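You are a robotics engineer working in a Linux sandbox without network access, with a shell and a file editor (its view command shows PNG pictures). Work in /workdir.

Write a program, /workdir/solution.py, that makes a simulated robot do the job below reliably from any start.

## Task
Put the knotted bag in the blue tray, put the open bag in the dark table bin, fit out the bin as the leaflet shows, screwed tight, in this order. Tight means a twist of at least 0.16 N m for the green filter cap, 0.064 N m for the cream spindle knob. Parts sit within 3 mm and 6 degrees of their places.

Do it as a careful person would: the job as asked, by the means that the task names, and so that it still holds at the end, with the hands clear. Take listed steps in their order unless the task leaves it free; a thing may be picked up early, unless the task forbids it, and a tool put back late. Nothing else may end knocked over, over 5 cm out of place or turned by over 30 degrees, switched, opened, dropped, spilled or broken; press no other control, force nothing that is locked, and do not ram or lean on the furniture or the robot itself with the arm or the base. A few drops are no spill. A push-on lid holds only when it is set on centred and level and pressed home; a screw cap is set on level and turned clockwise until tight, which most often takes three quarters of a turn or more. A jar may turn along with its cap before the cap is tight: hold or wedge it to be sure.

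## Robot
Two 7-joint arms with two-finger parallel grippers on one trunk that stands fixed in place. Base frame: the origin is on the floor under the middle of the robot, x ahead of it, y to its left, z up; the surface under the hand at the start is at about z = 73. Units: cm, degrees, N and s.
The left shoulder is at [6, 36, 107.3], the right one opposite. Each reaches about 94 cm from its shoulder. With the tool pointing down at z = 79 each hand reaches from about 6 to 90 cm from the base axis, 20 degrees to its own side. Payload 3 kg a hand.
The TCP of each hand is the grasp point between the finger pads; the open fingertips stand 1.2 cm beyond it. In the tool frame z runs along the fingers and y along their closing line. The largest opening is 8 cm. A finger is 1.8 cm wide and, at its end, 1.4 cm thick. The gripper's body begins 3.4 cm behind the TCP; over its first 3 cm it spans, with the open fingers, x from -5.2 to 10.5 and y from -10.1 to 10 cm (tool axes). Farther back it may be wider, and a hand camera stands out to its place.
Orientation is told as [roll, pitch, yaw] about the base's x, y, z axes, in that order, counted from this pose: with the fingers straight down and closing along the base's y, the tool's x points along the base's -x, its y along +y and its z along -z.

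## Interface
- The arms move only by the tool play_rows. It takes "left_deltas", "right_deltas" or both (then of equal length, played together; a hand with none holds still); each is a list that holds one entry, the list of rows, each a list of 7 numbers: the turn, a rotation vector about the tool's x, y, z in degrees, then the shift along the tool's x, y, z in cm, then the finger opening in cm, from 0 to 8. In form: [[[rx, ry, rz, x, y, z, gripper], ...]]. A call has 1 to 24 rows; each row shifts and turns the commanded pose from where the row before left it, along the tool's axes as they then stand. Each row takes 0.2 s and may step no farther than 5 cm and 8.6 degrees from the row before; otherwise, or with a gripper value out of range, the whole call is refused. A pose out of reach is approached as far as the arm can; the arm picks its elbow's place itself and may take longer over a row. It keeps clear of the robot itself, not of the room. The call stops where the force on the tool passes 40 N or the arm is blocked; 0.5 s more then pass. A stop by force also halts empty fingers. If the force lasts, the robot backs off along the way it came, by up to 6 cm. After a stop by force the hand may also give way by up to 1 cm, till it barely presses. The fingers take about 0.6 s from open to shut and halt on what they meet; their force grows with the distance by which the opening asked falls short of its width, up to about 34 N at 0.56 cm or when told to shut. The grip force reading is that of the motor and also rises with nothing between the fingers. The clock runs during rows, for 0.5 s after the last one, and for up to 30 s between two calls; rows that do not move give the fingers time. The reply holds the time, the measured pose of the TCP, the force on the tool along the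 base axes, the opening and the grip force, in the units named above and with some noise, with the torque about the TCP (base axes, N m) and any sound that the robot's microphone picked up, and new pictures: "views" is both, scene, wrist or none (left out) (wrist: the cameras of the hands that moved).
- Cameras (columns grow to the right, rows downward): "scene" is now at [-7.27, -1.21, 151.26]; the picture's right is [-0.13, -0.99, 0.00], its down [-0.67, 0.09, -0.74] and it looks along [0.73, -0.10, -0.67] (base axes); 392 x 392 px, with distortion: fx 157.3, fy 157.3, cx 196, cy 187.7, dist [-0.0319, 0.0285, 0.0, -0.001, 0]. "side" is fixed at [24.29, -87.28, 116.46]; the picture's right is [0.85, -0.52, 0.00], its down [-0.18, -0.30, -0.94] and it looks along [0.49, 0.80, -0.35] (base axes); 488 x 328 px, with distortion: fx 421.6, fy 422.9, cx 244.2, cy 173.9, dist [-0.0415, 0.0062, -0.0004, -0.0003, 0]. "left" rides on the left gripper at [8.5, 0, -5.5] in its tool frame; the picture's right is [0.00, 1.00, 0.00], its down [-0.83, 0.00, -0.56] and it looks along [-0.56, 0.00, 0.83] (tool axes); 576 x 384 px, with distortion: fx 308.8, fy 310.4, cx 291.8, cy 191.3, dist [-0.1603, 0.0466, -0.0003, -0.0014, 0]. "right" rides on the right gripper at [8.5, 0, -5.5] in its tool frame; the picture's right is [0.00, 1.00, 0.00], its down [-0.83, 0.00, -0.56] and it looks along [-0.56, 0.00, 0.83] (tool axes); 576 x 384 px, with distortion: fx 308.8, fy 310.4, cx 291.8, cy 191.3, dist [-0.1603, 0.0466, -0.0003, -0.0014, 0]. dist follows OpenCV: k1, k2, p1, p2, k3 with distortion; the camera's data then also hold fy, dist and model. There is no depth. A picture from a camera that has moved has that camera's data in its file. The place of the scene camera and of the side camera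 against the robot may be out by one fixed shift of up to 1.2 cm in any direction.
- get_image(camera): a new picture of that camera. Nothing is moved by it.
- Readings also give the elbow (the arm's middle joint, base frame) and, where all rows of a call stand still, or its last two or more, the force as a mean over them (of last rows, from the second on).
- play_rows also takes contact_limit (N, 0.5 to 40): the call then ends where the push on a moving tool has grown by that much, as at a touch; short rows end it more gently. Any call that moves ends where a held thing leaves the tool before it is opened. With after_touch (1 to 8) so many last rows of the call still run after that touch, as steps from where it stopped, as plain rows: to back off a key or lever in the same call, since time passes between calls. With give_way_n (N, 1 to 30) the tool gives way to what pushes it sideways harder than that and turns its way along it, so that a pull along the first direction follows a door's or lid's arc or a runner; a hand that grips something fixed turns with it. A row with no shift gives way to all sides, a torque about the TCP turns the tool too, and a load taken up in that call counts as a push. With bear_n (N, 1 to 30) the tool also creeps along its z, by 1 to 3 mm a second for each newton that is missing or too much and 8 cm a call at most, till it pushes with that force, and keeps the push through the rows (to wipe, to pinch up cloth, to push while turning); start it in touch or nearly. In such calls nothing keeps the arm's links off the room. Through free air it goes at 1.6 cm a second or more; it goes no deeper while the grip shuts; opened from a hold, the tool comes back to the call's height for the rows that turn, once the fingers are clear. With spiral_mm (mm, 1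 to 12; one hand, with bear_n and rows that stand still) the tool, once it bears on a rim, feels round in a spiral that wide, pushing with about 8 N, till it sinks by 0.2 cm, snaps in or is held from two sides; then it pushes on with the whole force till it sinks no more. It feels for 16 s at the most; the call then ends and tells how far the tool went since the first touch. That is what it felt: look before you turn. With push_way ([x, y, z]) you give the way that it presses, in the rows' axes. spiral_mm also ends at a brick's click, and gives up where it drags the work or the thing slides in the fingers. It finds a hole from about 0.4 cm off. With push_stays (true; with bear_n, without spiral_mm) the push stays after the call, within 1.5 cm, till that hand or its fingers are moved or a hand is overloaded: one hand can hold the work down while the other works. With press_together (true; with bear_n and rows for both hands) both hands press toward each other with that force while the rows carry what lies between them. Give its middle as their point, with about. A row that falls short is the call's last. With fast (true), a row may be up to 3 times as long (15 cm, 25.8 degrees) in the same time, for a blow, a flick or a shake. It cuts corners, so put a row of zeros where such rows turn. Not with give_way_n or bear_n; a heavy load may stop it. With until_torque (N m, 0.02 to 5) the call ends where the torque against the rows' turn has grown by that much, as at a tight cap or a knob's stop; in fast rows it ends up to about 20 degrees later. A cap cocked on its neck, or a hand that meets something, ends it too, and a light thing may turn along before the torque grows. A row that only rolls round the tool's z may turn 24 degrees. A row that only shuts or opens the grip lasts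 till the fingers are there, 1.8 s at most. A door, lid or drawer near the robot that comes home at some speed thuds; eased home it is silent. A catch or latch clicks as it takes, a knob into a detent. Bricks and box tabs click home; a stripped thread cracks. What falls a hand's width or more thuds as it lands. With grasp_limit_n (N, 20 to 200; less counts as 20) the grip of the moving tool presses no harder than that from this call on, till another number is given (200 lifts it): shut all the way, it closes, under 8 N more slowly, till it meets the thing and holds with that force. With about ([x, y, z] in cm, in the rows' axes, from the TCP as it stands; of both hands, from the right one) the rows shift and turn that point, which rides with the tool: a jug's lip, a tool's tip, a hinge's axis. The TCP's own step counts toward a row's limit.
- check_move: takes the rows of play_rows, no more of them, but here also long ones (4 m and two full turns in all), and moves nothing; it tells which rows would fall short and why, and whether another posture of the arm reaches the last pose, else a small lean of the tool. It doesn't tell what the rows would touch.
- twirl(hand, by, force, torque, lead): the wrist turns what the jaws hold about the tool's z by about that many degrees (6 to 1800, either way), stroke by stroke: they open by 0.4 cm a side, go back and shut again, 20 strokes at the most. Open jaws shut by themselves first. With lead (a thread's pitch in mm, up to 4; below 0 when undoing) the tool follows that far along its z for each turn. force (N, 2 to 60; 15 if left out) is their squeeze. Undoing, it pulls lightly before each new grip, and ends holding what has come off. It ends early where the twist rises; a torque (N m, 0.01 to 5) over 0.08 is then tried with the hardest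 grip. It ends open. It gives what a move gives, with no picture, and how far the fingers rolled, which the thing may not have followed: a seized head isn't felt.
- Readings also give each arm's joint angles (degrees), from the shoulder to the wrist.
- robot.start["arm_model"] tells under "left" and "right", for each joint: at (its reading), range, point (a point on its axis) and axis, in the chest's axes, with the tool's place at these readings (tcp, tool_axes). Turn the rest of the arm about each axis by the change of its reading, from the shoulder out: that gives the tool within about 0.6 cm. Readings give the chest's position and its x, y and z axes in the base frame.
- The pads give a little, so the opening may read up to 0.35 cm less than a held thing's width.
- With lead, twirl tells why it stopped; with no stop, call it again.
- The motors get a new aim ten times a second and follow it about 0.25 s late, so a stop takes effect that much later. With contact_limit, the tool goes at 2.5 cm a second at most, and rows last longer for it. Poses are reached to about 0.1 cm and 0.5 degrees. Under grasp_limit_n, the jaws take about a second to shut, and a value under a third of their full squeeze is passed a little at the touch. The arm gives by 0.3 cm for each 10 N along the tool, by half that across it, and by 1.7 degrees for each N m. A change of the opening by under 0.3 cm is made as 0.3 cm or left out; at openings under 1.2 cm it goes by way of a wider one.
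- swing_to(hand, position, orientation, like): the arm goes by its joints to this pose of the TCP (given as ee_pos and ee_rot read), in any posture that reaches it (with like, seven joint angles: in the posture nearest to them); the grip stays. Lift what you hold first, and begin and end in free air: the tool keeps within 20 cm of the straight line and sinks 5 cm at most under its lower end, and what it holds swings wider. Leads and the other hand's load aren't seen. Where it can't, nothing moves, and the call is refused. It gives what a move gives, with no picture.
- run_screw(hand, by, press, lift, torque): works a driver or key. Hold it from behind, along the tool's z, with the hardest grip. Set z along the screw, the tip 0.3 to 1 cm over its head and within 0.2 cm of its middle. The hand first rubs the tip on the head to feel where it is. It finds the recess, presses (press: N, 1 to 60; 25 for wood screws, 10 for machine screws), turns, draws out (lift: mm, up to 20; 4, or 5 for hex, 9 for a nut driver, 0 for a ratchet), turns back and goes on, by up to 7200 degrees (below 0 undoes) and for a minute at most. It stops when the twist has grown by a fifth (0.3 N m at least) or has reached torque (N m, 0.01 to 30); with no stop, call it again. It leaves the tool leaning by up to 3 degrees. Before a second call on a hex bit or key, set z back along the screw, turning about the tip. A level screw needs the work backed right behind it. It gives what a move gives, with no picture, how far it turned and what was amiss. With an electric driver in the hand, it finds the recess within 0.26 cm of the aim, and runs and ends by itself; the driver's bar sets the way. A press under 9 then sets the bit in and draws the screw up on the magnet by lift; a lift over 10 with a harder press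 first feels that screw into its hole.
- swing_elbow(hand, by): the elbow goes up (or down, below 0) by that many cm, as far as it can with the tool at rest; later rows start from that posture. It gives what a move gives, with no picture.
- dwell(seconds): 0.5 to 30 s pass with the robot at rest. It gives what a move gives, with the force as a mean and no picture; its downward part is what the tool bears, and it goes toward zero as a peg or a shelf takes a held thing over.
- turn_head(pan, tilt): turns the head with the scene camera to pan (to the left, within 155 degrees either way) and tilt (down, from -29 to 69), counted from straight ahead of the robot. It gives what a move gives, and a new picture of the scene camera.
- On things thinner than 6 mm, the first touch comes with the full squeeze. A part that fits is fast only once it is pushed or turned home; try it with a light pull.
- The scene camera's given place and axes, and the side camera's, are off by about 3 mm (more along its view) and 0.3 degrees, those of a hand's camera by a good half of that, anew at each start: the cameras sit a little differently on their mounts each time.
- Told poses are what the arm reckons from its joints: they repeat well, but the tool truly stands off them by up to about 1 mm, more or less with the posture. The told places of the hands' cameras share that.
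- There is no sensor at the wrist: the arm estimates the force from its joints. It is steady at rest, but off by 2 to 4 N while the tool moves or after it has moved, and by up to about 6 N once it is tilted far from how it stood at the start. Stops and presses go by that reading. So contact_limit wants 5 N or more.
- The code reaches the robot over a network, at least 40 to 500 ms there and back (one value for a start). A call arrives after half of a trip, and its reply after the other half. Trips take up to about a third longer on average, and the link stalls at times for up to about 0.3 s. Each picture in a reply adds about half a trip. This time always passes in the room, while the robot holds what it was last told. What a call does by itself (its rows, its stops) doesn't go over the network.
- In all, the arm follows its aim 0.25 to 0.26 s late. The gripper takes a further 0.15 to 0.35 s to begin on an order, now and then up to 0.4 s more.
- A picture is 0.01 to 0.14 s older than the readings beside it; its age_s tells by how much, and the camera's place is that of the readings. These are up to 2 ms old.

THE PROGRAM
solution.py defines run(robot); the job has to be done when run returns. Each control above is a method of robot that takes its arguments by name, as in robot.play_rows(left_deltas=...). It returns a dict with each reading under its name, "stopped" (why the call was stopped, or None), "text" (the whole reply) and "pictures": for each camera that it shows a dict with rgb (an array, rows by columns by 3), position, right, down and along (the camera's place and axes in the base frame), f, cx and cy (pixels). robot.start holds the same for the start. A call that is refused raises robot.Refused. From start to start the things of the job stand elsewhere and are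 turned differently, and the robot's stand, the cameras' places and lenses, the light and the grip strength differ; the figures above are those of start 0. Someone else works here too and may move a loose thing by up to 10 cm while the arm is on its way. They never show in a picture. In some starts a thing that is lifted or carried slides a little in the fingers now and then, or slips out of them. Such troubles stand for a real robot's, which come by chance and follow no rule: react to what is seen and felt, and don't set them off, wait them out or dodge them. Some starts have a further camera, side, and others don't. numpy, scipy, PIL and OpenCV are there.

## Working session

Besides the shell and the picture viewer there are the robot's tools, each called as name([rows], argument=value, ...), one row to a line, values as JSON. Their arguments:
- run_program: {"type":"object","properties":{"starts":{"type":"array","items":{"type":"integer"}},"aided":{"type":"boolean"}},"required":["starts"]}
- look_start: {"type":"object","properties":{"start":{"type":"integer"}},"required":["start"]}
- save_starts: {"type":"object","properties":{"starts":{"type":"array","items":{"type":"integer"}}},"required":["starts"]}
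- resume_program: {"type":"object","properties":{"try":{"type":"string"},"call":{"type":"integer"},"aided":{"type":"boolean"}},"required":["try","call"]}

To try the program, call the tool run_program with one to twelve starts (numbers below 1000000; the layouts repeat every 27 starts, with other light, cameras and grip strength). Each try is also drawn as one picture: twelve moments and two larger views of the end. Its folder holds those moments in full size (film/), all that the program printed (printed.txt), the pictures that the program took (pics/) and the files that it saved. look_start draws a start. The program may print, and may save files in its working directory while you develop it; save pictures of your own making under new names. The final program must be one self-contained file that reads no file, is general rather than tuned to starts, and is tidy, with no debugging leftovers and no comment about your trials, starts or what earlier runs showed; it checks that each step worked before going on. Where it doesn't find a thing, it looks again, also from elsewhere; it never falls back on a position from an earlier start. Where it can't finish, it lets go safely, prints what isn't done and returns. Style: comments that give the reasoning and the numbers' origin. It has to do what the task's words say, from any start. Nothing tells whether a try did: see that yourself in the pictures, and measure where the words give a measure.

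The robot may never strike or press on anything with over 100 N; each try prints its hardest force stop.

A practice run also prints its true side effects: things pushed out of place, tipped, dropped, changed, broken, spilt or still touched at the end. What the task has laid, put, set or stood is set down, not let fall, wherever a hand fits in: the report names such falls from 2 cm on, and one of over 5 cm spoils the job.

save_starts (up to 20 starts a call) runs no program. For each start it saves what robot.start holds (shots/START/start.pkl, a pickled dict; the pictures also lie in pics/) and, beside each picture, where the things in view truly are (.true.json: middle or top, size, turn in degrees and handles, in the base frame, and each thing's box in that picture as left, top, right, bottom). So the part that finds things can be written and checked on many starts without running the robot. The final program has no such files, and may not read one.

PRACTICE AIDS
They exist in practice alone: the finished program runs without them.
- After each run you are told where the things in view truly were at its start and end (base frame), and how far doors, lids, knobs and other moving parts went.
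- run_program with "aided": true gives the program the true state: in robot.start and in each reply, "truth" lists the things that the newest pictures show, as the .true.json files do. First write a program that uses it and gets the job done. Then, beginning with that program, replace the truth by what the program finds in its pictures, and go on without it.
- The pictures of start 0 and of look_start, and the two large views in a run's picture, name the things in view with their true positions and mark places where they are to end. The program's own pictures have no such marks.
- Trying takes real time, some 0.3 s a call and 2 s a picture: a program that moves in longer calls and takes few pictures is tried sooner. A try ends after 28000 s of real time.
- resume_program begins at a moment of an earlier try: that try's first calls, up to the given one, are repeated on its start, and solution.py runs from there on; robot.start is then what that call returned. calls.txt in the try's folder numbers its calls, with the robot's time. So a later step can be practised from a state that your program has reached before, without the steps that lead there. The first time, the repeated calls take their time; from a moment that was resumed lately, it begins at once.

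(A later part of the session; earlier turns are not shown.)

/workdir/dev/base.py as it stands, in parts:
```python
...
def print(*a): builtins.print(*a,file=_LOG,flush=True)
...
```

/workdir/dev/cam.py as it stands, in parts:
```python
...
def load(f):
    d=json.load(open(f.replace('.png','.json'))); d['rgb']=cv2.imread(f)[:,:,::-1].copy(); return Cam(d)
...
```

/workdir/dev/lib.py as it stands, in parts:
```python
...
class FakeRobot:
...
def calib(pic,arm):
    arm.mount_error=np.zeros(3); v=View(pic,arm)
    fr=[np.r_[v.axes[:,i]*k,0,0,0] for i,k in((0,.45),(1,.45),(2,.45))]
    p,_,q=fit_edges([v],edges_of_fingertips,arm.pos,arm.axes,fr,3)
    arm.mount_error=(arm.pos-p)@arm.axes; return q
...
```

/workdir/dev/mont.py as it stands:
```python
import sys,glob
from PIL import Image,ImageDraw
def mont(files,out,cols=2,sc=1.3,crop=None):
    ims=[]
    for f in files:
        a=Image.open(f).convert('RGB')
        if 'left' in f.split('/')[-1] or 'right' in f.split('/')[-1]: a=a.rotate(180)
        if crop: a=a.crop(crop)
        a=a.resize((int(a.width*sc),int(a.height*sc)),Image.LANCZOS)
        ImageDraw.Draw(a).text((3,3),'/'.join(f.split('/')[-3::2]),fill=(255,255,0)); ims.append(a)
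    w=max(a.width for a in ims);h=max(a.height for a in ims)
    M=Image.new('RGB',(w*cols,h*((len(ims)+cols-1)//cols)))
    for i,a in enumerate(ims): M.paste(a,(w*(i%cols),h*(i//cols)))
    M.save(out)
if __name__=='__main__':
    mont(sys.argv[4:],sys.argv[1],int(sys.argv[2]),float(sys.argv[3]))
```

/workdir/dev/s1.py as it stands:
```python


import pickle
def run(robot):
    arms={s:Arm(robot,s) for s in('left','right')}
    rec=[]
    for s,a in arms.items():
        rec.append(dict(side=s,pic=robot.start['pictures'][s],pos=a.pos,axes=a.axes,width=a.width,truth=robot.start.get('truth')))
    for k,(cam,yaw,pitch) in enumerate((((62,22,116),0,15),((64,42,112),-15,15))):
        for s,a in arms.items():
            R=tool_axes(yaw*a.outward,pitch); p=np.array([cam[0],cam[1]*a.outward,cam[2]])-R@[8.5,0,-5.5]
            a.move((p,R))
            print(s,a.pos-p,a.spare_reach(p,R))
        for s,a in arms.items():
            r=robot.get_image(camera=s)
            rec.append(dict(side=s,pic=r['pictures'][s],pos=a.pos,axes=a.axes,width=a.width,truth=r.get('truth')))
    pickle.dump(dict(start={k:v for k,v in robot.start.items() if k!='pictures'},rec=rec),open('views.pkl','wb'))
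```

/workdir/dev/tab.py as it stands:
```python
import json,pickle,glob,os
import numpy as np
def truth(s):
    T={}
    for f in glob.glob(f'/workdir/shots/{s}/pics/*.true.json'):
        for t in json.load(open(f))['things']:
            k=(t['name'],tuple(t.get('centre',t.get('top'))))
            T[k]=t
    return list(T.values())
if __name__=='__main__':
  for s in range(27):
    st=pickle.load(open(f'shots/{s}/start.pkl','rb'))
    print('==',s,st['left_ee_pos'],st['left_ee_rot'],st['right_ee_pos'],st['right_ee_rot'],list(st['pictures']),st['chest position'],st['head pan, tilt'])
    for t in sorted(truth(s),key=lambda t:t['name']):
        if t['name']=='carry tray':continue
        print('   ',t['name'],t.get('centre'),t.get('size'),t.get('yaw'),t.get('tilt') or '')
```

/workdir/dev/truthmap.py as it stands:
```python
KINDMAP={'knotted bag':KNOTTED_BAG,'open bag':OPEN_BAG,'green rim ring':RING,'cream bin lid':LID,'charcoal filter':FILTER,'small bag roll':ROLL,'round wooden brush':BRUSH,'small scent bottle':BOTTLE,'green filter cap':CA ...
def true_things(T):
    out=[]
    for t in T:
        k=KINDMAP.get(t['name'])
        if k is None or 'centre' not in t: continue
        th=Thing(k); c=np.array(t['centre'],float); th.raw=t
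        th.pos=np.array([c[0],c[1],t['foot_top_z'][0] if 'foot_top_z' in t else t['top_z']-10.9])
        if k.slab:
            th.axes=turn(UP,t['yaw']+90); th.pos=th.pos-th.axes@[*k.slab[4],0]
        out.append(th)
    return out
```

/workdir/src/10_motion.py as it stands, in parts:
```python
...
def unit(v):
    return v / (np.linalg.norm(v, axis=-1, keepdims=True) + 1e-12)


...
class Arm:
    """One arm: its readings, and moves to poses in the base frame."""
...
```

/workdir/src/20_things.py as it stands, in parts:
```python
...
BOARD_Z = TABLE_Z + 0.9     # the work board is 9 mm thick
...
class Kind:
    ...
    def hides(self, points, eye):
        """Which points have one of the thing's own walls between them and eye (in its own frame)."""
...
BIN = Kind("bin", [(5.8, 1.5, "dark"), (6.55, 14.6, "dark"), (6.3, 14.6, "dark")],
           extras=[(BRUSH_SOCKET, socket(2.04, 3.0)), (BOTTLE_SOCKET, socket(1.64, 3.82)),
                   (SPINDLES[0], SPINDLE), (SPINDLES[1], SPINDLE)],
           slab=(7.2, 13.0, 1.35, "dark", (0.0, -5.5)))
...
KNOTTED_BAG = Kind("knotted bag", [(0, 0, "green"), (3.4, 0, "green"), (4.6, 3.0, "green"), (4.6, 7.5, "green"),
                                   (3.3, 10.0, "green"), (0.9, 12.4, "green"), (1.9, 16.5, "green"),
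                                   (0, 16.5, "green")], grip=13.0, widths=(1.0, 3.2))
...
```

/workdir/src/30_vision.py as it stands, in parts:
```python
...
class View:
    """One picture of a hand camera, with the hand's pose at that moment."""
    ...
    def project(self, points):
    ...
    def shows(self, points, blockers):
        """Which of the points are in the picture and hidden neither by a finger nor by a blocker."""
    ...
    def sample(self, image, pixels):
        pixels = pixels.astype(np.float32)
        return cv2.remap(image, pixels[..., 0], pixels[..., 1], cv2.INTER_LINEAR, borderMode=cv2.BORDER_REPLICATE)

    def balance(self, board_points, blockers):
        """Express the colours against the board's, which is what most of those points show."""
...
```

run_program(starts=[0,1,2,3,4,5,6,7,8,9,10,11], aided=true)

```text
start 0: the program ran to its end; ended at 9 s after 8 calls; force stops 0; side effects: none; picture: runs/008_start0/film.png
truly, at the start (base frame, cm): knotted bag middle [73.1, -6.5, 83.8], turned -90.0 degrees; carry tray top [65.6, 22.2, 74.3], turned -90.0 degrees; open bag middle [65.6, 8.0, 78.6]; green rim ring middle [81.9, 28.6, 75.0], turned -84.0 degrees; cream bin lid middle [85.1, 6.3, 75.7], turned -90.0 degrees; charcoal filter middle [60.9, -24.8, 75.0], turned 73.0 degrees; small bag roll middle [75.6, -30.0, 77.0], turned -90.0 degrees; small bag roll middle [75.6, -38.0, 77.0], turned -90.0 degrees; round wooden brush middle [62.9, -50.0, 77.7], turned 50.0 degrees; small scent bottle middle [74.6, -46.0, 78.8], turned -90.0 degrees; green filter cap middle [62.6, -38.0, 75.2], turned -90.0 degrees; cream spindle knob middle [85.0, -24.3, 74.8], turned 111.0 degrees; cream spindle knob middle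 [81.7, -49.4, 74.8], turned -124.0 degrees; blue tray middle [65.6, 22.2, 75.6], turned -90.0 degrees; dark table bin middle [73.1, -12.0, 81.2], turned -90.0 degrees; beige work board middle [74.1, -11.5, 73.4], turned -90.0 degrees
truly, at the end (base frame, cm): knotted bag middle [73.1, -6.5, 83.8], turned -90.0 degrees; carry tray top [65.6, 22.2, 74.3], turned -90.0 degrees; open bag middle [65.6, 8.0, 78.6]; green rim ring middle [81.9, 28.6, 75.0], turned -84.0 degrees; cream bin lid middle [85.1, 6.3, 75.7], turned -90.0 degrees; charcoal filter middle [60.9, -24.8, 75.0], turned 73.0 degrees; small bag roll middle [75.6, -30.0, 77.0], turned -90.0 degrees; small bag roll middle [75.6, -38.0, 77.0], turned -90.0 degrees; round wooden brush middle [62.9, -50.0, 77.7], turned 50.0 degrees; small scent bottle middle [74.6, -46.0, 78.8], turned -90.0 degrees; green filter cap middle [62.6, -38.0, 75.2], turned -90.0 degrees; cream spindle knob middle [85.0, -24.3, 74.8], turned 111.0 degrees; cream spindle knob middle [81.7, -49.4, 74.8], turned -124.0 degrees; blue tray middle [65.6, 22.2, 75.6], turned -90.0 degrees; dark table bin middle [73.1, -12.0, 81.2], turned -90.0 degrees; beige work board middle [74.1, -11.5, 73.4], turned -90.0 degrees
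left [-0.01686478  0.         -0.01744607] 5.1976323615022295
right [-0.06686478 -0.11        0.03255393] 5.1976323615022295
left [ 0.15439203 -0.00343014  0.06255393] 6.335178616446129
right [ 0.05439203  0.14343014 -0.01744607] 6.335178616446129

start 1: the program ran to its end; ended at 8 s after 8 calls; force stops 0; side effects: none; picture: runs/008_start1/film.png
truly, at the start (base frame, cm): knotted bag middle [73.1, 8.5, 83.8], turned -90.0 degrees; carry tray top [65.6, 37.2, 74.3], turned -90.0 degrees; open bag middle [65.6, 23.0, 78.6]; green rim ring middle [82.0, 41.8, 75.0], turned -17.0 degrees; cream bin lid middle [85.1, 21.3, 75.7], turned -90.0 degrees; charcoal filter middle [61.2, -13.5, 75.0], turned -41.0 degrees; small bag roll middle [58.0, -3.7, 77.0], turned -98.0 degrees; small bag roll middle [73.6, -25.2, 77.0], turned -95.0 degrees; round wooden brush middle [79.8, -34.0, 77.7], turned -101.0 degrees; small scent bottle middle [74.6, -31.0, 78.8], turned -90.0 degrees; green filter cap middle [62.6, -23.0, 75.2], turned -90.0 degrees; cream spindle knob middle [73.4, -13.9, 74.8], turned -55.0 degrees; cream spindle knob middle [68.6, -23.0, 74.8], turned -90.0 degrees; blue tray middle [65.6, 37.2, 75.6], turned -90.0 degrees; dark table bin middle [73.1, 3.0, 81.2], turned -90.0 degrees; beige work board middle [74.1, 3.5, 73.4], turned -90.0 degrees
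truly, at the end (base frame, cm): knotted bag middle [73.1, 8.5, 83.8], turned -90.0 degrees; carry tray top [65.6, 37.2, 74.3], turned -90.0 degrees; open bag middle [65.6, 23.0, 78.6]; green rim ring middle [82.0, 41.8, 75.0], turned -17.0 degrees; cream bin lid middle [85.1, 21.3, 75.7], turned -90.0 degrees; charcoal filter middle [61.2, -13.5, 75.0], turned -41.0 degrees; small bag roll middle [58.0, -3.7, 77.0], turned -98.0 degrees; small bag roll middle [73.6, -25.2, 77.0], turned -95.0 degrees; round wooden brush middle [79.8, -34.0, 77.7], turned -101.0 degrees; small scent bottle middle [74.6, -31.0, 78.8], turned -90.0 degrees; green filter cap middle [62.6, -23.0, 75.2], turned -90.0 degrees; cream spindle knob middle [73.4, -13.9, 74.8], turned -55.0 degrees; cream spindle knob middle [68.6, -23.0, 74.8], turned -90.0 degrees; blue tray middle [65.6, 37.2, 75.6], turned -90.0 degrees
left [ 0.01313522  0.02       -0.04744607] 5.235962918141567
right [ 0.02313522  0.08       -0.00744607] 5.239650802276202
left [-0.07560797  0.00656986  0.10255393] 6.376612419231421
right [-0.02560797 -0.06656986 -0.02744607] 6.375922531391339

start 2: the program ran to its end; ended at 12 s after 8 calls; force stops 0; side effects: none; picture: runs/008_start2/film.png
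truly, at the start (base frame, cm): knotted bag middle [73.1, 8.5, 83.8], turned -90.0 degrees; carry tray top [65.6, 37.2, 74.3], turned -90.0 degrees; open bag middle [65.6, 23.0, 78.6]; green rim ring middle [83.6, 36.7, 75.0], turned -90.0 degrees; cream bin lid middle [85.1, 21.3, 75.7], turned -90.0 degrees; charcoal filter middle [57.9, -15.1, 75.0], turned -17.0 degrees; small bag roll middle [86.9, -10.4, 77.0], turned 79.0 degrees; small bag roll middle [75.6, -23.0, 77.0], turned -90.0 degrees; round wooden brush middle [66.7, -34.7, 77.7], turned -90.0 degrees; small scent bottle middle [74.6, -31.0, 78.8], turned -90.0 degrees; green filter cap middle [82.8, -35.0, 75.2], turned -97.0 degrees; cream spindle knob middle [58.4, -3.7, 74.8], turned 150.0 degrees; cream spindle knob middle [68.6, -23.0, 74.8], turned -90.0 degrees; blue tray middle [65.6, 37.2, 75.6], turned -90.0 degrees; dark table bin middle [73.1, 3.0, 81.2], turned -90.0 degrees
truly, at the end (base frame, cm): knotted bag middle [73.1, 8.5, 83.8], turned -90.0 degrees; carry tray top [65.6, 37.2, 74.3], turned -90.0 degrees; open bag middle [65.6, 23.0, 78.6]; green rim ring middle [83.6, 36.7, 75.0], turned -90.0 degrees; cream bin lid middle [85.1, 21.3, 75.7], turned -90.0 degrees; charcoal filter middle [57.9, -15.1, 75.0], turned -17.0 degrees; small bag roll middle [86.9, -10.4, 77.0], turned 79.0 degrees; small bag roll middle [75.6, -23.0, 77.0], turned -90.0 degrees; round wooden brush middle [66.7, -34.7, 77.7], turned -90.0 degrees; small scent bottle middle [74.6, -31.0, 78.8], turned -90.0 degrees; green filter cap middle [82.8, -35.0, 75.2], turned -97.0 degrees; cream spindle knob middle [58.4, -3.7, 74.8], turned 150.0 degrees; cream spindle knob middle [68.6, -23.0, 74.8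], turned -90.0 degrees; blue tray middle [65.6, 37.2, 75.6], turned -90.0 degrees
left [-0.00686478  0.06        0.02255393] 5.20493806559827
right [-0.01686478 -0.06       -0.04744607] 5.208624407720876
left [-0.00560797  0.08656986 -0.05744607] 6.34504331857967
right [0.11439203 0.05343014 0.03255393] 6.344353783921761

start 3: the program ran to its end; ended at 10 s after 8 calls; force stops 0; side effects: none; picture: runs/008_start3/film.png
truly, at the start (base frame, cm): knotted bag middle [73.1, 8.5, 83.8], turned -90.0 degrees; carry tray top [65.6, 37.2, 74.3], turned -90.0 degrees; open bag middle [65.6, 23.0, 78.6]; green rim ring middle [85.0, 45.8, 74.8], turned -57.0 degrees; cream bin lid middle [85.1, 21.3, 75.7], turned -90.0 degrees; charcoal filter middle [57.2, -8.0, 75.0], turned -47.0 degrees; small bag roll middle [87.7, -10.3, 77.0], turned 6.0 degrees; small bag roll middle [74.3, -23.8, 77.0], turned -12.0 degrees; round wooden brush middle [64.6, -31.0, 77.7], turned -90.0 degrees; small scent bottle middle [74.6, -31.0, 78.8], turned -90.0 degrees; green filter cap middle [62.6, -23.0, 75.2], turned -90.0 degrees; cream spindle knob middle [57.2, -16.9, 74.8], turned 157.0 degrees; cream spindle knob middle [70.5, -16.5, 74.8], turned -69.0 degrees; blue tray middle [65.6, 37.2, 75.6], turned -90.0 degrees; dark table bin middle [73.1, 3.0, 81.2], turned -90.0 degrees; beige work board middle [74.1, 3.5, 73.4], turned -90.0 degrees
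truly, at the end (base frame, cm): knotted bag middle [73.1, 8.5, 83.8], turned -90.0 degrees; carry tray top [65.6, 37.2, 74.3], turned -90.0 degrees; open bag middle [65.6, 23.0, 78.6]; green rim ring middle [85.0, 45.8, 74.8], turned -57.0 degrees; cream bin lid middle [85.1, 21.3, 75.7], turned -90.0 degrees; charcoal filter middle [57.2, -8.0, 75.0], turned -47.0 degrees; small bag roll middle [87.7, -10.3, 77.0], turned 6.0 degrees; small bag roll middle [74.3, -23.8, 77.0], turned -12.0 degrees; round wooden brush middle [64.6, -31.0, 77.7], turned -90.0 degrees; small scent bottle middle [74.6, -31.0, 78.8], turned -90.0 degrees; green filter cap middle [62.6, -23.0, 75.2], turned -90.0 degrees; cream spindle knob middle [57.2, -16.9, 74.8], turned 157.0 degrees; cream spindle knob middle [70.5, -16.5, 74.8], turned -69.0 degrees; blue tray middle [65.6, 37.2, 75.6], turned -90.0 degrees
left [0.01313522 0.06       0.06255393] 5.20493806559827
right [-0.02686478  0.02       -0.03744607] 5.208624407720876
left [ 0.02439203  0.01656986 -0.00744607] 6.34504331857967
right [ 0.04439203 -0.04656986  0.08255393] 6.344353783921761

start 4: the program ran to its end; ended at 10 s after 8 calls; force stops 0; side effects: none; picture: runs/008_start4/film.png
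truly, at the start (base frame, cm): knotted bag middle [73.1, 3.5, 83.8], turned -90.0 degrees; carry tray top [65.6, 32.2, 74.3], turned -90.0 degrees; open bag middle [65.6, 18.0, 78.6]; green rim ring middle [86.6, 41.3, 74.8], turned -41.0 degrees; cream bin lid middle [85.1, 16.3, 75.7], turned -90.0 degrees; charcoal filter middle [66.0, -19.7, 75.0], turned 164.0 degrees; small bag roll middle [56.7, -18.5, 77.0], turned 144.0 degrees; small bag roll middle [75.6, -28.0, 77.0], turned -90.0 degrees; round wooden brush middle [68.1, -40.3, 77.7], turned -101.0 degrees; small scent bottle middle [74.6, -36.0, 78.8], turned -90.0 degrees; green filter cap middle [62.6, -28.0, 75.2], turned -90.0 degrees; cream spindle knob middle [71.5, -19.1, 74.8], turned -176.0 degrees; cream spindle knob middle [68.6, -28.0, 74.8], turned -90.0 degrees; blue tray middle [65.6, 32.2, 75.6], turned -90.0 degrees; dark table bin middle [73.1, -2.0, 81.2], turned -90.0 degrees; beige work board middle [74.1, -1.5, 73.4], turned -90.0 degrees
truly, at the end (base frame, cm): knotted bag middle [73.1, 3.5, 83.8], turned -90.0 degrees; carry tray top [65.6, 32.2, 74.3], turned -90.0 degrees; open bag middle [65.6, 18.0, 78.6]; green rim ring middle [86.6, 41.3, 74.8], turned -41.0 degrees; cream bin lid middle [85.1, 16.3, 75.7], turned -90.0 degrees; charcoal filter middle [66.0, -19.7, 75.0], turned 164.0 degrees; small bag roll middle [56.7, -18.5, 77.0], turned 144.0 degrees; small bag roll middle [75.6, -28.0, 77.0], turned -90.0 degrees; round wooden brush middle [68.1, -40.3, 77.7], turned -101.0 degrees; small scent bottle middle [74.6, -36.0, 78.8], turned -90.0 degrees; green filter cap middle [62.6, -28.0, 75.2], turned -90.0 degrees; cream spindle knob middle [71.5, -19.1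, 74.8], turned -176.0 degrees; cream spindle knob middle [68.6, -28.0, 74.8], turned -90.0 degrees; blue tray middle [65.6, 32.2, 75.6], turned -90.0 degrees
left [0.02313522 0.04       0.02255393] 5.215931145455059
right [-0.01686478 -0.09       -0.00744607] 5.215931145455059
left [-0.07560797 -0.12343014  0.08255393] 6.354219688570524
right [ 0.04439203  0.06343014 -0.04744607] 6.354219688570524

start 5: the program ran to its end; ended at 10 s after 8 calls; force stops 0; side effects: none; picture: runs/008_start5/film.png
truly, at the start (base frame, cm): knotted bag middle [78.1, 8.5, 83.8], turned -90.0 degrees; carry tray top [70.6, 37.2, 74.3], turned -90.0 degrees; open bag middle [70.6, 23.0, 78.6]; green rim ring middle [89.5, 40.6, 75.0], turned -149.0 degrees; cream bin lid middle [90.1, 21.3, 75.7], turned -90.0 degrees; charcoal filter middle [63.7, -3.7, 75.0], turned -22.0 degrees; small bag roll middle [80.6, -15.0, 77.0], turned -90.0 degrees; small bag roll middle [80.6, -23.0, 77.0], turned -90.0 degrees; round wooden brush middle [74.2, -34.4, 77.7], turned -71.0 degrees; small scent bottle middle [79.2, -28.4, 78.8], turned -108.0 degrees; green filter cap middle [67.6, -23.0, 75.2], turned -90.0 degrees; cream spindle knob middle [70.1, -14.6, 74.8], turned -11.0 degrees; cream spindle knob middle [73.6, -23.0, 74.8], turned -90.0 degrees; blue tray middle [70.6, 37.2, 75.6], turned -90.0 degrees; dark table bin middle [78.1, 3.0, 81.2], turned -90.0 degrees; beige work board middle [79.1, 3.5, 73.4], turned -90.0 degrees
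truly, at the end (base frame, cm): knotted bag middle [78.1, 8.5, 83.8], turned -90.0 degrees; carry tray top [70.6, 37.2, 74.3], turned -90.0 degrees; open bag middle [70.6, 23.0, 78.6]; dark table bin top [78.1, 8.5, 75.5], turned -90.0 degrees; green rim ring middle [89.5, 40.6, 75.0], turned -149.0 degrees; cream bin lid middle [90.1, 21.3, 75.7], turned -90.0 degrees; charcoal filter middle [63.7, -3.7, 75.0], turned -22.0 degrees; small bag roll middle [80.6, -15.0, 77.0], turned -90.0 degrees; small bag roll middle [80.6, -23.0, 77.0], turned -90.0 degrees; round wooden brush middle [74.2, -34.4, 77.7], turned -71.0 degrees; small scent bottle middle [79.2, -28.4, 78.8], turned -108.0 degrees; green filter cap middle [67.6, -23.0, 75.2], turned -90.0 degrees; cream spindle knob middle [70.1, -14.6, 74.8], turned -11.0 degrees; cream spindle knob middle [73.6, -23.0, 74.8], turned -90.0 degrees; blue tray middle [70.6, 37.2, 75.6], turned -90.0 degrees
left [-0.05686478  0.02        0.08255393] 5.20678187301894
right [0.05313522 0.08       0.08255393] 5.20678187301894
left [ 0.00439203 -0.01343014 -0.04744607] 6.344699223052629
right [-0.11560797 -0.13656986 -0.05744607] 6.344699223052629

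start 6: the program ran to its end; ended at 9 s after 8 calls; force stops 0; side effects: none; picture: runs/008_start6/film.png
truly, at the start (base frame, cm): knotted bag middle [73.1, 3.5, 83.8], turned -90.0 degrees; carry tray top [65.6, 32.2, 74.3], turned -90.0 degrees; open bag middle [65.6, 18.0, 78.6]; green rim ring middle [83.6, 31.7, 75.0], turned -90.0 degrees; cream bin lid middle [85.1, 16.3, 75.7], turned -90.0 degrees; charcoal filter middle [73.9, -18.0, 75.0], turned -98.0 degrees; small bag roll middle [57.2, -17.8, 77.0], turned 140.0 degrees; small bag roll middle [75.6, -28.0, 77.0], turned -90.0 degrees; round wooden brush middle [63.3, -40.6, 77.7], turned 171.0 degrees; small scent bottle middle [71.0, -32.6, 78.8], turned -1.0 degrees; green filter cap middle [62.6, -28.0, 75.2], turned -90.0 degrees; cream spindle knob middle [68.6, -20.0, 74.8], turned -90.0 degrees; cream spindle knob middle [76.3, -40.5, 74.8], turned 57.0 degrees; blue tray middle [65.6, 32.2, 75.6], turned -90.0 degrees; dark table bin middle [73.1, -2.0, 81.2], turned -90.0 degrees; beige work board middle [74.1, -1.5, 73.4], turned -90.0 degrees
truly, at the end (base frame, cm): knotted bag middle [73.1, 3.5, 83.8], turned -90.0 degrees; carry tray top [65.6, 32.2, 74.3], turned -90.0 degrees; open bag middle [65.6, 18.0, 78.6]; green rim ring middle [83.6, 31.7, 75.0], turned -90.0 degrees; cream bin lid middle [85.1, 16.3, 75.7], turned -90.0 degrees; charcoal filter middle [73.9, -18.0, 75.0], turned -98.0 degrees; small bag roll middle [57.2, -17.8, 77.0], turned 140.0 degrees; small bag roll middle [75.6, -28.0, 77.0], turned -90.0 degrees; round wooden brush middle [63.3, -40.6, 77.7], turned 171.0 degrees; small scent bottle middle [71.0, -32.6, 78.8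], turned -1.0 degrees; green filter cap middle [62.6, -28.0, 75.2], turned -90.0 degrees; cream spindle knob middle [68.6, -20.0, 74.8], turned -90.0 degrees; cream spindle knob middle [76.3, -40.5, 74.8], turned 57.0 degrees; blue tray middle [65.6, 32.2, 75.6], turned -90.0 degrees
left [-0.02686478 -0.03       -0.00744607] 5.208624407720876
right [-0.00686478  0.04       -0.01744607] 5.20493806559827
left [0.01439203 0.00656986 0.07255393] 6.344353783921761
right [ 0.00439203  0.04343014 -0.07744607] 6.34504331857967

start 7: the program ran to its end; ended at 10 s after 8 calls; force stops 0; side effects: none; picture: runs/008_start7/film.png
truly, at the start (base frame, cm): knotted bag middle [73.1, 8.5, 83.8], turned -90.0 degrees; carry tray top [65.6, 37.2, 74.3], turned -90.0 degrees; open bag middle [65.6, 23.0, 78.6]; green rim ring middle [84.0, 42.2, 75.0], turned -73.0 degrees; cream bin lid middle [85.1, 21.3, 75.7], turned -90.0 degrees; charcoal filter middle [60.0, -12.2, 75.0], turned -143.0 degrees; small bag roll middle [84.9, -10.6, 77.0], turned 179.0 degrees; small bag roll middle [75.6, -23.0, 77.0], turned -90.0 degrees; round wooden brush middle [67.1, -35.7, 77.7], turned 111.0 degrees; small scent bottle middle [74.1, -28.3, 78.8], turned 80.0 degrees; green filter cap middle [62.6, -23.0, 75.2], turned -90.0 degrees; cream spindle knob middle [68.6, -15.0, 74.8], turned -90.0 degrees; cream spindle knob middle [68.6, -23.0, 74.8], turned -90.0 degrees; blue tray middle [65.6, 37.2, 75.6], turned -90.0 degrees; dark table bin middle [73.1, 3.0, 81.2], turned -90.0 degrees; beige work board middle [74.1, 3.5, 73.4], turned -90.0 degrees
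truly, at the end (base frame, cm): knotted bag middle [73.1, 8.5, 83.8], turned -90.0 degrees; carry tray top [65.6, 37.2, 74.3], turned -90.0 degrees; open bag middle [65.6, 23.0, 78.6]; green rim ring middle [84.0, 42.2, 75.0], turned -73.0 degrees; cream bin lid middle [85.1, 21.3, 75.7], turned -90.0 degrees; charcoal filter middle [60.0, -12.2, 75.0], turned -143.0 degrees; small bag roll middle [84.9, -10.6, 77.0], turned 179.0 degrees; small bag roll middle [75.6, -23.0, 77.0], turned -90.0 degrees; round wooden brush middle [67.1, -35.7, 77.7], turned 111.0 degrees; small scent bottle middle [74.1, -28.3, 78.8], turned 80.0 degrees; green filter cap middle [62.6, -23.0, 75.2], turned -90.0 degrees; cream spindle knob middle [68.6, -15.0, 74.8], turned -90.0 degrees; cream spindle knob middle [68.6, -23.0, 74.8], turned -90.0 degrees; blue tray middle [65.6, 37.2, 75.6], turned -90.0 degrees
left [-0.00686478 -0.04        0.07255393] 5.217920130484686
right [-0.03686478 -0.02        0.00255393] 5.217920130484686
left [ 0.01439203  0.08656986 -0.09744607] 6.357720759866552
right [0.05439203 0.05343014 0.03255393] 6.357720759866552

start 8: the program ran to its end; ended at 8 s after 8 calls; force stops 0; side effects: none; picture: runs/008_start8/film.png
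truly, at the start (base frame, cm): knotted bag middle [73.1, 3.5, 83.8], turned -90.0 degrees; carry tray top [65.6, 32.2, 74.3], turned -90.0 degrees; open bag middle [65.6, 18.0, 78.6]; green rim ring middle [84.4, 34.9, 75.0], turned -152.0 degrees; cream bin lid middle [85.1, 16.3, 75.7], turned -90.0 degrees; charcoal filter middle [84.4, -14.1, 75.0], turned -80.0 degrees; small bag roll middle [58.8, -12.3, 77.0], turned -93.0 degrees; small bag roll middle [75.6, -28.0, 77.0], turned -90.0 degrees; round wooden brush middle [62.5, -21.8, 77.7], turned 14.0 degrees; small scent bottle middle [74.6, -36.0, 78.8], turned -90.0 degrees; green filter cap middle [62.6, -28.0, 75.2], turned -90.0 degrees; cream spindle knob middle [61.1, -40.4, 74.8], turned -166.0 degrees; cream spindle knob middle [67.1, -41.1, 74.8], turned -30.0 degrees; blue tray middle [65.6, 32.2, 75.6], turned -90.0 degrees; dark table bin middle [73.1, -2.0, 81.2], turned -90.0 degrees; beige work board middle [74.1, -1.5, 73.4], turned -90.0 degrees
truly, at the end (base frame, cm): knotted bag middle [73.1, 3.5, 83.8], turned -90.0 degrees; carry tray top [65.6, 32.2, 74.3], turned -90.0 degrees; open bag middle [65.6, 18.0, 78.6]; green rim ring middle [84.4, 34.9, 75.0], turned -152.0 degrees; cream bin lid middle [85.1, 16.3, 75.7], turned -90.0 degrees; charcoal filter middle [84.4, -14.1, 75.0], turned -80.0 degrees; small bag roll middle [58.8, -12.3, 77.0], turned -93.0 degrees; small bag roll middle [75.6, -28.0, 77.0], turned -90.0 degrees; round wooden brush middle [62.5, -21.8, 77.7], turned 14.0 degrees; small scent bottle middle [74.6, -36.0, 78.8], turned -90.0 degrees; green filter cap middle [62.6, -28.0, 75.2], turned -90.0 degrees; cream spindle knob middle [61.1, -40.4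, 74.8], turned -166.0 degrees; cream spindle knob middle [67.1, -41.1, 74.8], turned -30.0 degrees; blue tray middle [65.6, 32.2, 75.6], turned -90.0 degrees
left [-0.05686478 -0.05        0.03255393] 5.193943911749997
right [-0.05686478  0.          0.01255393] 5.201315720948543
left [-0.01560797  0.07656986 -0.05744607] 6.335865370490808
right [ 0.08439203  0.02343014 -0.10744607] 6.3344864886704215

start 9: the program ran to its end; ended at 13 s after 8 calls; force stops 0; side effects: none; picture: runs/008_start9/film.png
truly, at the start (base frame, cm): knotted bag middle [78.1, -1.5, 83.8], turned -90.0 degrees; carry tray top [70.6, 27.2, 74.3], turned -90.0 degrees; open bag middle [70.6, 13.0, 78.6]; green rim ring middle [87.3, 35.7, 74.8], turned 100.0 degrees; cream bin lid middle [90.1, 11.3, 75.7], turned -90.0 degrees; charcoal filter middle [66.8, -19.0, 75.0], turned -13.0 degrees; small bag roll middle [80.6, -25.0, 77.0], turned -90.0 degrees; small bag roll middle [80.6, -33.0, 77.0], turned -90.0 degrees; round wooden brush middle [69.0, -45.2, 77.7], turned -53.0 degrees; small scent bottle middle [79.4, -37.9, 78.8], turned -92.0 degrees; green filter cap middle [67.6, -33.0, 75.2], turned -90.0 degrees; cream spindle knob middle [68.5, -24.3, 74.8], turned -60.0 degrees; cream spindle knob middle [73.6, -33.0, 74.8], turned -90.0 degrees; blue tray middle [70.6, 27.2, 75.6], turned -90.0 degrees
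truly, at the end (base frame, cm): knotted bag middle [78.1, -1.5, 83.8], turned -90.0 degrees; carry tray top [70.6, 27.2, 74.3], turned -90.0 degrees; open bag middle [70.6, 13.0, 78.6]; green rim ring middle [87.3, 35.7, 74.8], turned 100.0 degrees; cream bin lid middle [90.1, 11.3, 75.7], turned -90.0 degrees; charcoal filter middle [66.8, -19.0, 75.0], turned -13.0 degrees; small bag roll middle [80.6, -25.0, 77.0], turned -90.0 degrees; small bag roll middle [80.6, -33.0, 77.0], turned -90.0 degrees; round wooden brush middle [69.0, -45.2, 77.7], turned -53.0 degrees; small scent bottle middle [79.4, -37.9, 78.8], turned -92.0 degrees; green filter cap middle [67.6, -33.0, 75.2], turned -90.0 degrees; cream spindle knob middle [68.5, -24.3, 74.8], turned -60.0 degrees; cream spindle knob middle [73.6, -33.0, 74.8], turned -90.0 degrees; blue tray middle [70.6, 27.2, 75.6], turned -90.0 degrees; dark table bin middle [78.1, -7.0, 81.2], turned -90.0 degrees
left [0.04313522 0.04       0.00255393] 5.225080178711835
right [-0.07686478 -0.03        0.02255393] 5.225080178711835
left [-0.08560797  0.02656986  0.00255393] 6.363740012932595
right [ 0.11439203  0.05343014 -0.00744607] 6.363740012932595

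start 10: the program ran to its end; ended at 10 s after 8 calls; force stops 0; side effects: none; picture: runs/008_start10/film.png
truly, at the start (base frame, cm): knotted bag middle [73.1, 3.5, 83.8], turned -90.0 degrees; carry tray top [65.6, 32.2, 74.3], turned -90.0 degrees; open bag middle [65.6, 18.0, 78.6]; green rim ring middle [85.9, 38.4, 75.0], turned -63.0 degrees; cream bin lid middle [85.1, 16.3, 75.7], turned -90.0 degrees; charcoal filter middle [57.3, -21.0, 75.0], turned -24.0 degrees; small bag roll middle [75.6, -20.0, 77.0], turned -90.0 degrees; small bag roll middle [70.8, -30.6, 77.0], turned 167.0 degrees; round wooden brush middle [64.6, -36.0, 77.7], turned -90.0 degrees; small scent bottle middle [72.7, -36.4, 78.8], turned 22.0 degrees; green filter cap middle [62.6, -28.0, 75.2], turned -90.0 degrees; cream spindle knob middle [62.5, -14.8, 74.8], turned -156.0 degrees; cream spindle knob middle [70.9, -25.5, 74.8], turned 170.0 degrees; blue tray middle [65.6, 32.2, 75.6], turned -90.0 degrees; dark table bin middle [73.1, -2.0, 81.2], turned -90.0 degrees; beige work board middle [74.1, -1.5, 73.4], turned -90.0 degrees
truly, at the end (base frame, cm): knotted bag middle [73.1, 3.5, 83.8], turned -90.0 degrees; carry tray top [65.6, 32.2, 74.3], turned -90.0 degrees; open bag middle [65.6, 18.0, 78.6]; green rim ring middle [85.9, 38.4, 75.0], turned -63.0 degrees; cream bin lid middle [85.1, 16.3, 75.7], turned -90.0 degrees; charcoal filter middle [57.3, -21.0, 75.0], turned -24.0 degrees; small bag roll middle [75.6, -20.0, 77.0], turned -90.0 degrees; small bag roll middle [70.8, -30.6, 77.0], turned 167.0 degrees; round wooden brush middle [64.6, -36.0, 77.7], turned -90.0 degrees; small scent bottle middle [72.7, -36.4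, 78.8], turned 22.0 degrees; green filter cap middle [62.6, -28.0, 75.2], turned -90.0 degrees; cream spindle knob middle [62.5, -14.8, 74.8], turned -156.0 degrees; cream spindle knob middle [70.9, -25.5, 74.8], turned 170.0 degrees; blue tray middle [65.6, 32.2, 75.6], turned -90.0 degrees
left [-0.06686478  0.1        -0.00744607] 5.1976323615022295
right [0.00313522 0.02       0.05255393] 5.1976323615022295
left [ 0.09439203 -0.07343014  0.01255393] 6.335178616446129
right [-0.04560797  0.07343014 -0.04744607] 6.335178616446129

start 11: the program ran to its end; ended at 11 s after 8 calls; force stops 0; side effects: none; picture: runs/008_start11/film.png
truly, at the start (base frame, cm): knotted bag middle [78.1, -1.5, 83.8], turned -90.0 degrees; carry tray top [70.6, 27.2, 74.3], turned -90.0 degrees; open bag middle [70.6, 13.0, 78.6]; dark table bin top [78.1, -1.5, 75.5], turned -90.0 degrees; green rim ring middle [88.6, 26.7, 75.0], turned -90.0 degrees; cream bin lid middle [90.1, 11.3, 75.7], turned -90.0 degrees; charcoal filter middle [66.9, -18.4, 75.0], turned 59.0 degrees; small bag roll middle [67.5, -24.8, 77.0], turned -76.0 degrees; small bag roll middle [80.6, -33.0, 77.0], turned -90.0 degrees; round wooden brush middle [86.6, -44.9, 77.7], turned 92.0 degrees; small scent bottle middle [79.6, -41.0, 78.8], turned -90.0 degrees; green filter cap middle [67.6, -33.0, 75.2], turned -90.0 degrees; cream spindle knob middle [64.0, -9.3, 74.8], turned 27.0 degrees; cream spindle knob middle [70.9, -46.5, 74.8], turned -122.0 degrees; blue tray middle [70.6, 27.2, 75.6], turned -90.0 degrees
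truly, at the end (base frame, cm): knotted bag middle [78.1, -1.5, 83.8], turned -90.0 degrees; carry tray top [70.6, 27.2, 74.3], turned -90.0 degrees; open bag middle [70.6, 13.0, 78.6]; green rim ring middle [88.6, 26.7, 75.0], turned -90.0 degrees; cream bin lid middle [90.1, 11.3, 75.7], turned -90.0 degrees; charcoal filter middle [66.9, -18.4, 75.0], turned 59.0 degrees; small bag roll middle [67.5, -24.8, 77.0], turned -76.0 degrees; small bag roll middle [80.6, -33.0, 77.0], turned -90.0 degrees; round wooden brush middle [86.6, -44.9, 77.7], turned 92.0 degrees; small scent bottle middle [79.6, -41.0, 78.8], turned -90.0 degrees; green filter cap middle [67.6, -33.0, 75.2], turned -90.0 degrees; cream spindle knob middle [64.0, -9.3, 74.8], turned 27.0 degrees; cream spindle knob middle [70.9, -46.5, 74.8], turned -122.0 degrees; blue tray middle [70.6, 27.2, 75.6], turned -90.0 degrees; dark table bin middle [78.1, -7.0, 81.2], turned -90.0 degrees
left [-0.00686478  0.02       -0.03744607] 5.184794598886725
right [ 0.01313522 -0.13        0.01255393] 5.1921655333834735
left [0.07439203 0.00656986 0.05255393] 6.326344529491195
right [ 0.13439203  0.10343014 -0.00744607] 6.32496583509824
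```

```bash
cd /workdir; ls runs/008_start3/pics; python dev/mont.py v/a.png 2 1.35 runs/008_start10/pics/00[3478]*.png
```

```text
000_left.json
000_left.png
000_right.json
000_right.png
000_scene.json
000_scene.png
000_side.json
000_side.png
003_left.json
003_left.png
004_right.json
004_right.png
008_left.json
008_left.png
009_right.json
009_right.png
```

View /workdir/v/a.png

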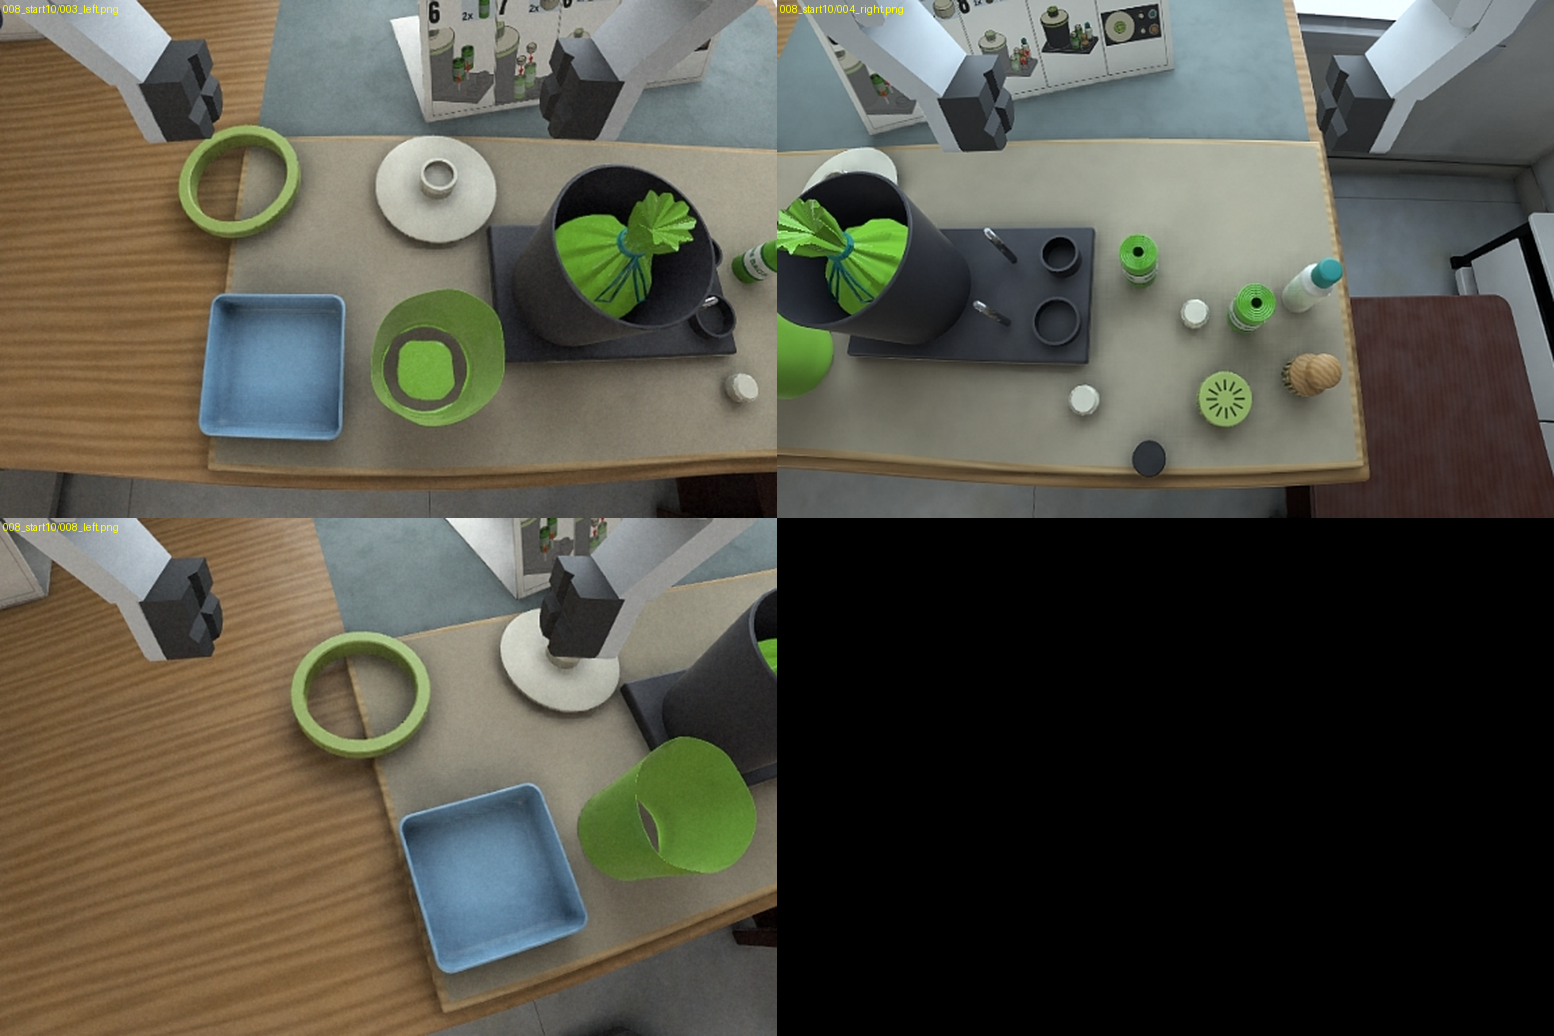

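```bash
cd /workdir && cat >> dev/lib.py <<'EOF'
def load_survey(s,run='008'):
    d=pickle.load(open(f'/workdir/runs/{run}_start{s}/views.pkl','rb')); R=FakeRobot(d['start'])
    arms={h:Arm(R,h) for h in('left','right')}; views=[]; T={}
    for r in d['rec']:
        for t in r['truth']: T[(t['name'],tuple(t.get('centre',t.get('top'))))]=t
    for i,r in enumerate(d['rec']):
        a=arms[r['side']]; a.pos,a.axes,a.width=r['pos'],r['axes'],r['width']
        if i<2: calib(r['pic'],a)
        else: views.append(View(r['pic'],a))
    return views,true_things(T.values()),arms
EOF
cat > dev/t1.py <<'EOF'
from lib import *
import collections,time
S=collections.defaultdict(list)
for s in range(12):
    views,things,arms=load_survey(s)
    b=[t for t in things if t.kind is BIN][0]
    G=np.array([(x,y,BOARD_Z) for x in np.arange(60,89,2.) for y in np.arange(-36,37,2.)])
    G2=np.array([(b.pos[0]+x,b.pos[1]-5.5+y,BOARD_Z) for x in np.arange(-15,16,2.) for y in np.arange(-36,37,2.)])
    for v in views:
        v.balance(G,[]); t0=v.tones[0,0].copy(); v.balance(G2,things); print(s,v.tones[0,0]-t0,end=' ')
        for t in things:
            P,N,A,C=t.kind.paint; P=t.pos+P@t.axes.T; w=(unit(v.eye-P)*(N@t.axes.T)).sum(1)
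            ok=(w>.35)&v.shows(P,[o for o in things if o is not t and not(t.kind is KNOTTED_BAG and o.kind is BIN)])&~t.kind.hides(t.kind.paint[0],(v.eye-t.pos)@t.axes)
            if t.kind is KNOTTED_BAG: ok&=P[:,2]>87
            if ok.sum()==0: continue
            c=v.sample(v.tones,v.project(P[ok])[None])[0]
            for ci,k in zip(c,C[ok]): S[(t.name,k)].append(ci)
        ok=v.shows(G2,things); S[('board','')]+=list(v.sample(v.tones,v.project(G2[ok])[None])[0])
    print()
for k,v in sorted(S.items(),key=lambda kv:kv[0][::-1]):
    q=np.percentile(v,[5,25,50,75,95],axis=0).T; print('%-14s%-6s%5d'%(*k,len(v)),*q)
EOF
cd dev && python t1.py
```

```text
0 [-0.28  0.02 -0.  ] 0 [-0.34  0.02 -0.  ] 0 [-0.29  0.01  0.  ] 0 [-0.28  0.01 -0.01] 
1 [-0.21  0.01 -0.01] 1 [-0.18  0.   -0.01] 1 [-0.28  0.02 -0.01] 1 [-0.07  0.   -0.  ] 
2 [-0.22  0.02 -0.  ] 2 [-0.13  0.   -0.  ] 2 [-0.26  0.03 -0.01] 2 [-0.04  0.   -0.  ] 
3 [-0.18  0.01 -0.  ] 3 [-0.12  0.   -0.  ] 3 [-0.29  0.04 -0.01] 3 [-0.05  0.   -0.  ] 
4 [-0.17  0.02 -0.01] 4 [-0.21  0.01 -0.  ] 4 [-0.27  0.03 -0.01] 4 [-0.09  0.01 -0.01] 
5 [-0.26  0.01  0.  ] 5 [-0.22  0.    0.  ] 5 [-0.27  0.02  0.  ] 5 [-0.16  0.   -0.  ] 
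6 [-0.19  0.03 -0.01] 6 [-0.22  0.01 -0.  ] 6 [-0.27  0.04 -0.  ] 6 [-0.06  0.   -0.01] 
7 [-0.22  0.01 -0.  ] 7 [-0.13  0.   -0.  ] 7 [-0.3   0.03 -0.01] 7 [-0.04  0.   -0.  ] 
8 [-0.2   0.02 -0.01] 8 [-0.21  0.01 -0.01] 8 [-0.26  0.04 -0.  ] 8 [-0.1   0.   -0.01] 
9 [-0.29  0.02  0.  ] 9 [-0.38  0.01  0.01] 9 [-0.4   0.03  0.  ] 9 [-0.35  0.01 -0.  ] 
10 [-0.17  0.02 -0.01] 10 [-0.25  0.01 -0.  ] 10 [-0.21  0.03 -0.01] 10 [-0.13  0.01 -0.01] 
11 [-0.22  0.01  0.  ] 11 [-0.37  0.01  0.01] 11 [-0.26  0.03  0.02] 11 [-0.38  0.01 -0.  ] 
board                9822 [-0.4  -0.15 -0.    0.09  0.19] [-0.02 -0.01  0.    0.01  0.02] [-0.01 -0.01  0.    0.01  0.03]
tray          blue    984 [-0.4  -0.13  0.    0.08  0.19] [0.29 0.31 0.32 0.33 0.35] [-0.32 -0.3  -0.29 -0.28 -0.27]
lid           cream   515 [0.08 0.26 0.35 0.42 0.54] [0.03 0.04 0.04 0.05 0.05] [-0.07 -0.06 -0.06 -0.05 -0.04]
spindle knob  cream   802 [-0.09  0.11  0.29  0.33  0.4 ] [0.01 0.03 0.03 0.04 0.04] [-0.06 -0.05 -0.05 -0.03  0.  ]
bin           dark    856 [-1.45 -1.05 -0.8  -0.62 -0.26] [0.01 0.04 0.06 0.07 0.2 ] [-0.22 -0.19 -0.18 -0.14  0.1 ]
filter        dark    612 [-1.48 -0.96 -0.92 -0.87 -0.7 ] [0.02 0.05 0.06 0.07 0.08] [-0.17 -0.16 -0.15 -0.13 -0.05]
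bag roll      green   814 [-1.14 -0.79 -0.44 -0.26 -0.12] [0.27 0.45 0.51 0.56 0.66] [0.35 0.56 0.7  0.85 0.98]
knotted bag   green   488 [-0.8  -0.59 -0.46 -0.28 -0.04] [0.35 0.41 0.44 0.46 0.63] [0.21 0.7  0.87 0.94 1.04]
open bag      green   348 [-0.73 -0.56 -0.45 -0.26  0.01] [0.02 0.19 0.3  0.35 0.39] [0.03 0.34 0.62 0.77 0.83]
filter cap    lime    401 [-0.25 -0.08 -0.03  0.01  0.12] [0.16 0.17 0.17 0.18 0.18] [0.26 0.38 0.39 0.41 0.42]
rim ring      lime    356 [-0.84 -0.65 -0.14  0.12  0.33] [0.02 0.14 0.16 0.17 0.18] [0.21 0.3  0.4  0.47 0.58]
bag roll      pale    142 [-0.44 -0.3  -0.21 -0.07  0.2 ] [0.06 0.08 0.09 0.12 0.19] [-0.05 -0.01  0.03  0.05  0.13]
lid           pale    179 [-0.56 -0.37 -0.2   0.03  0.25] [-0.01  0.01  0.02  0.03  0.04] [-0.05 -0.03 -0.01  0.01  0.03]
scent bottle  pale    162 [-0.35 -0.21 -0.1   0.15  0.4 ] [0.01 0.04 0.07 0.09 0.25] [-0.1  -0.09 -0.07 -0.04  0.05]
spindle knob  pale     71 [-0.54 -0.44 -0.32 -0.18  0.04] [-0.02  0.    0.02  0.02  0.03] [-0.03 -0.01  0.01  0.03  0.05]
brush         straw    31 [-1.08 -0.82 -0.62 -0.5  -0.35] [-0.07 -0.06 -0.04 -0.02 -0.01] [0.11 0.15 0.18 0.21 0.23]
scent bottle  teal    252 [-0.78 -0.32 -0.2  -0.1   0.01] [0.52 0.65 0.73 0.82 0.93] [-0.13 -0.12 -0.11 -0.1  -0.03]
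brush         wood    752 [-0.71 -0.4  -0.16 -0.02  0.14] [-0.22 -0.2  -0.17 -0.15 -0.11] [0.11 0.18 0.23 0.25 0.28]
```

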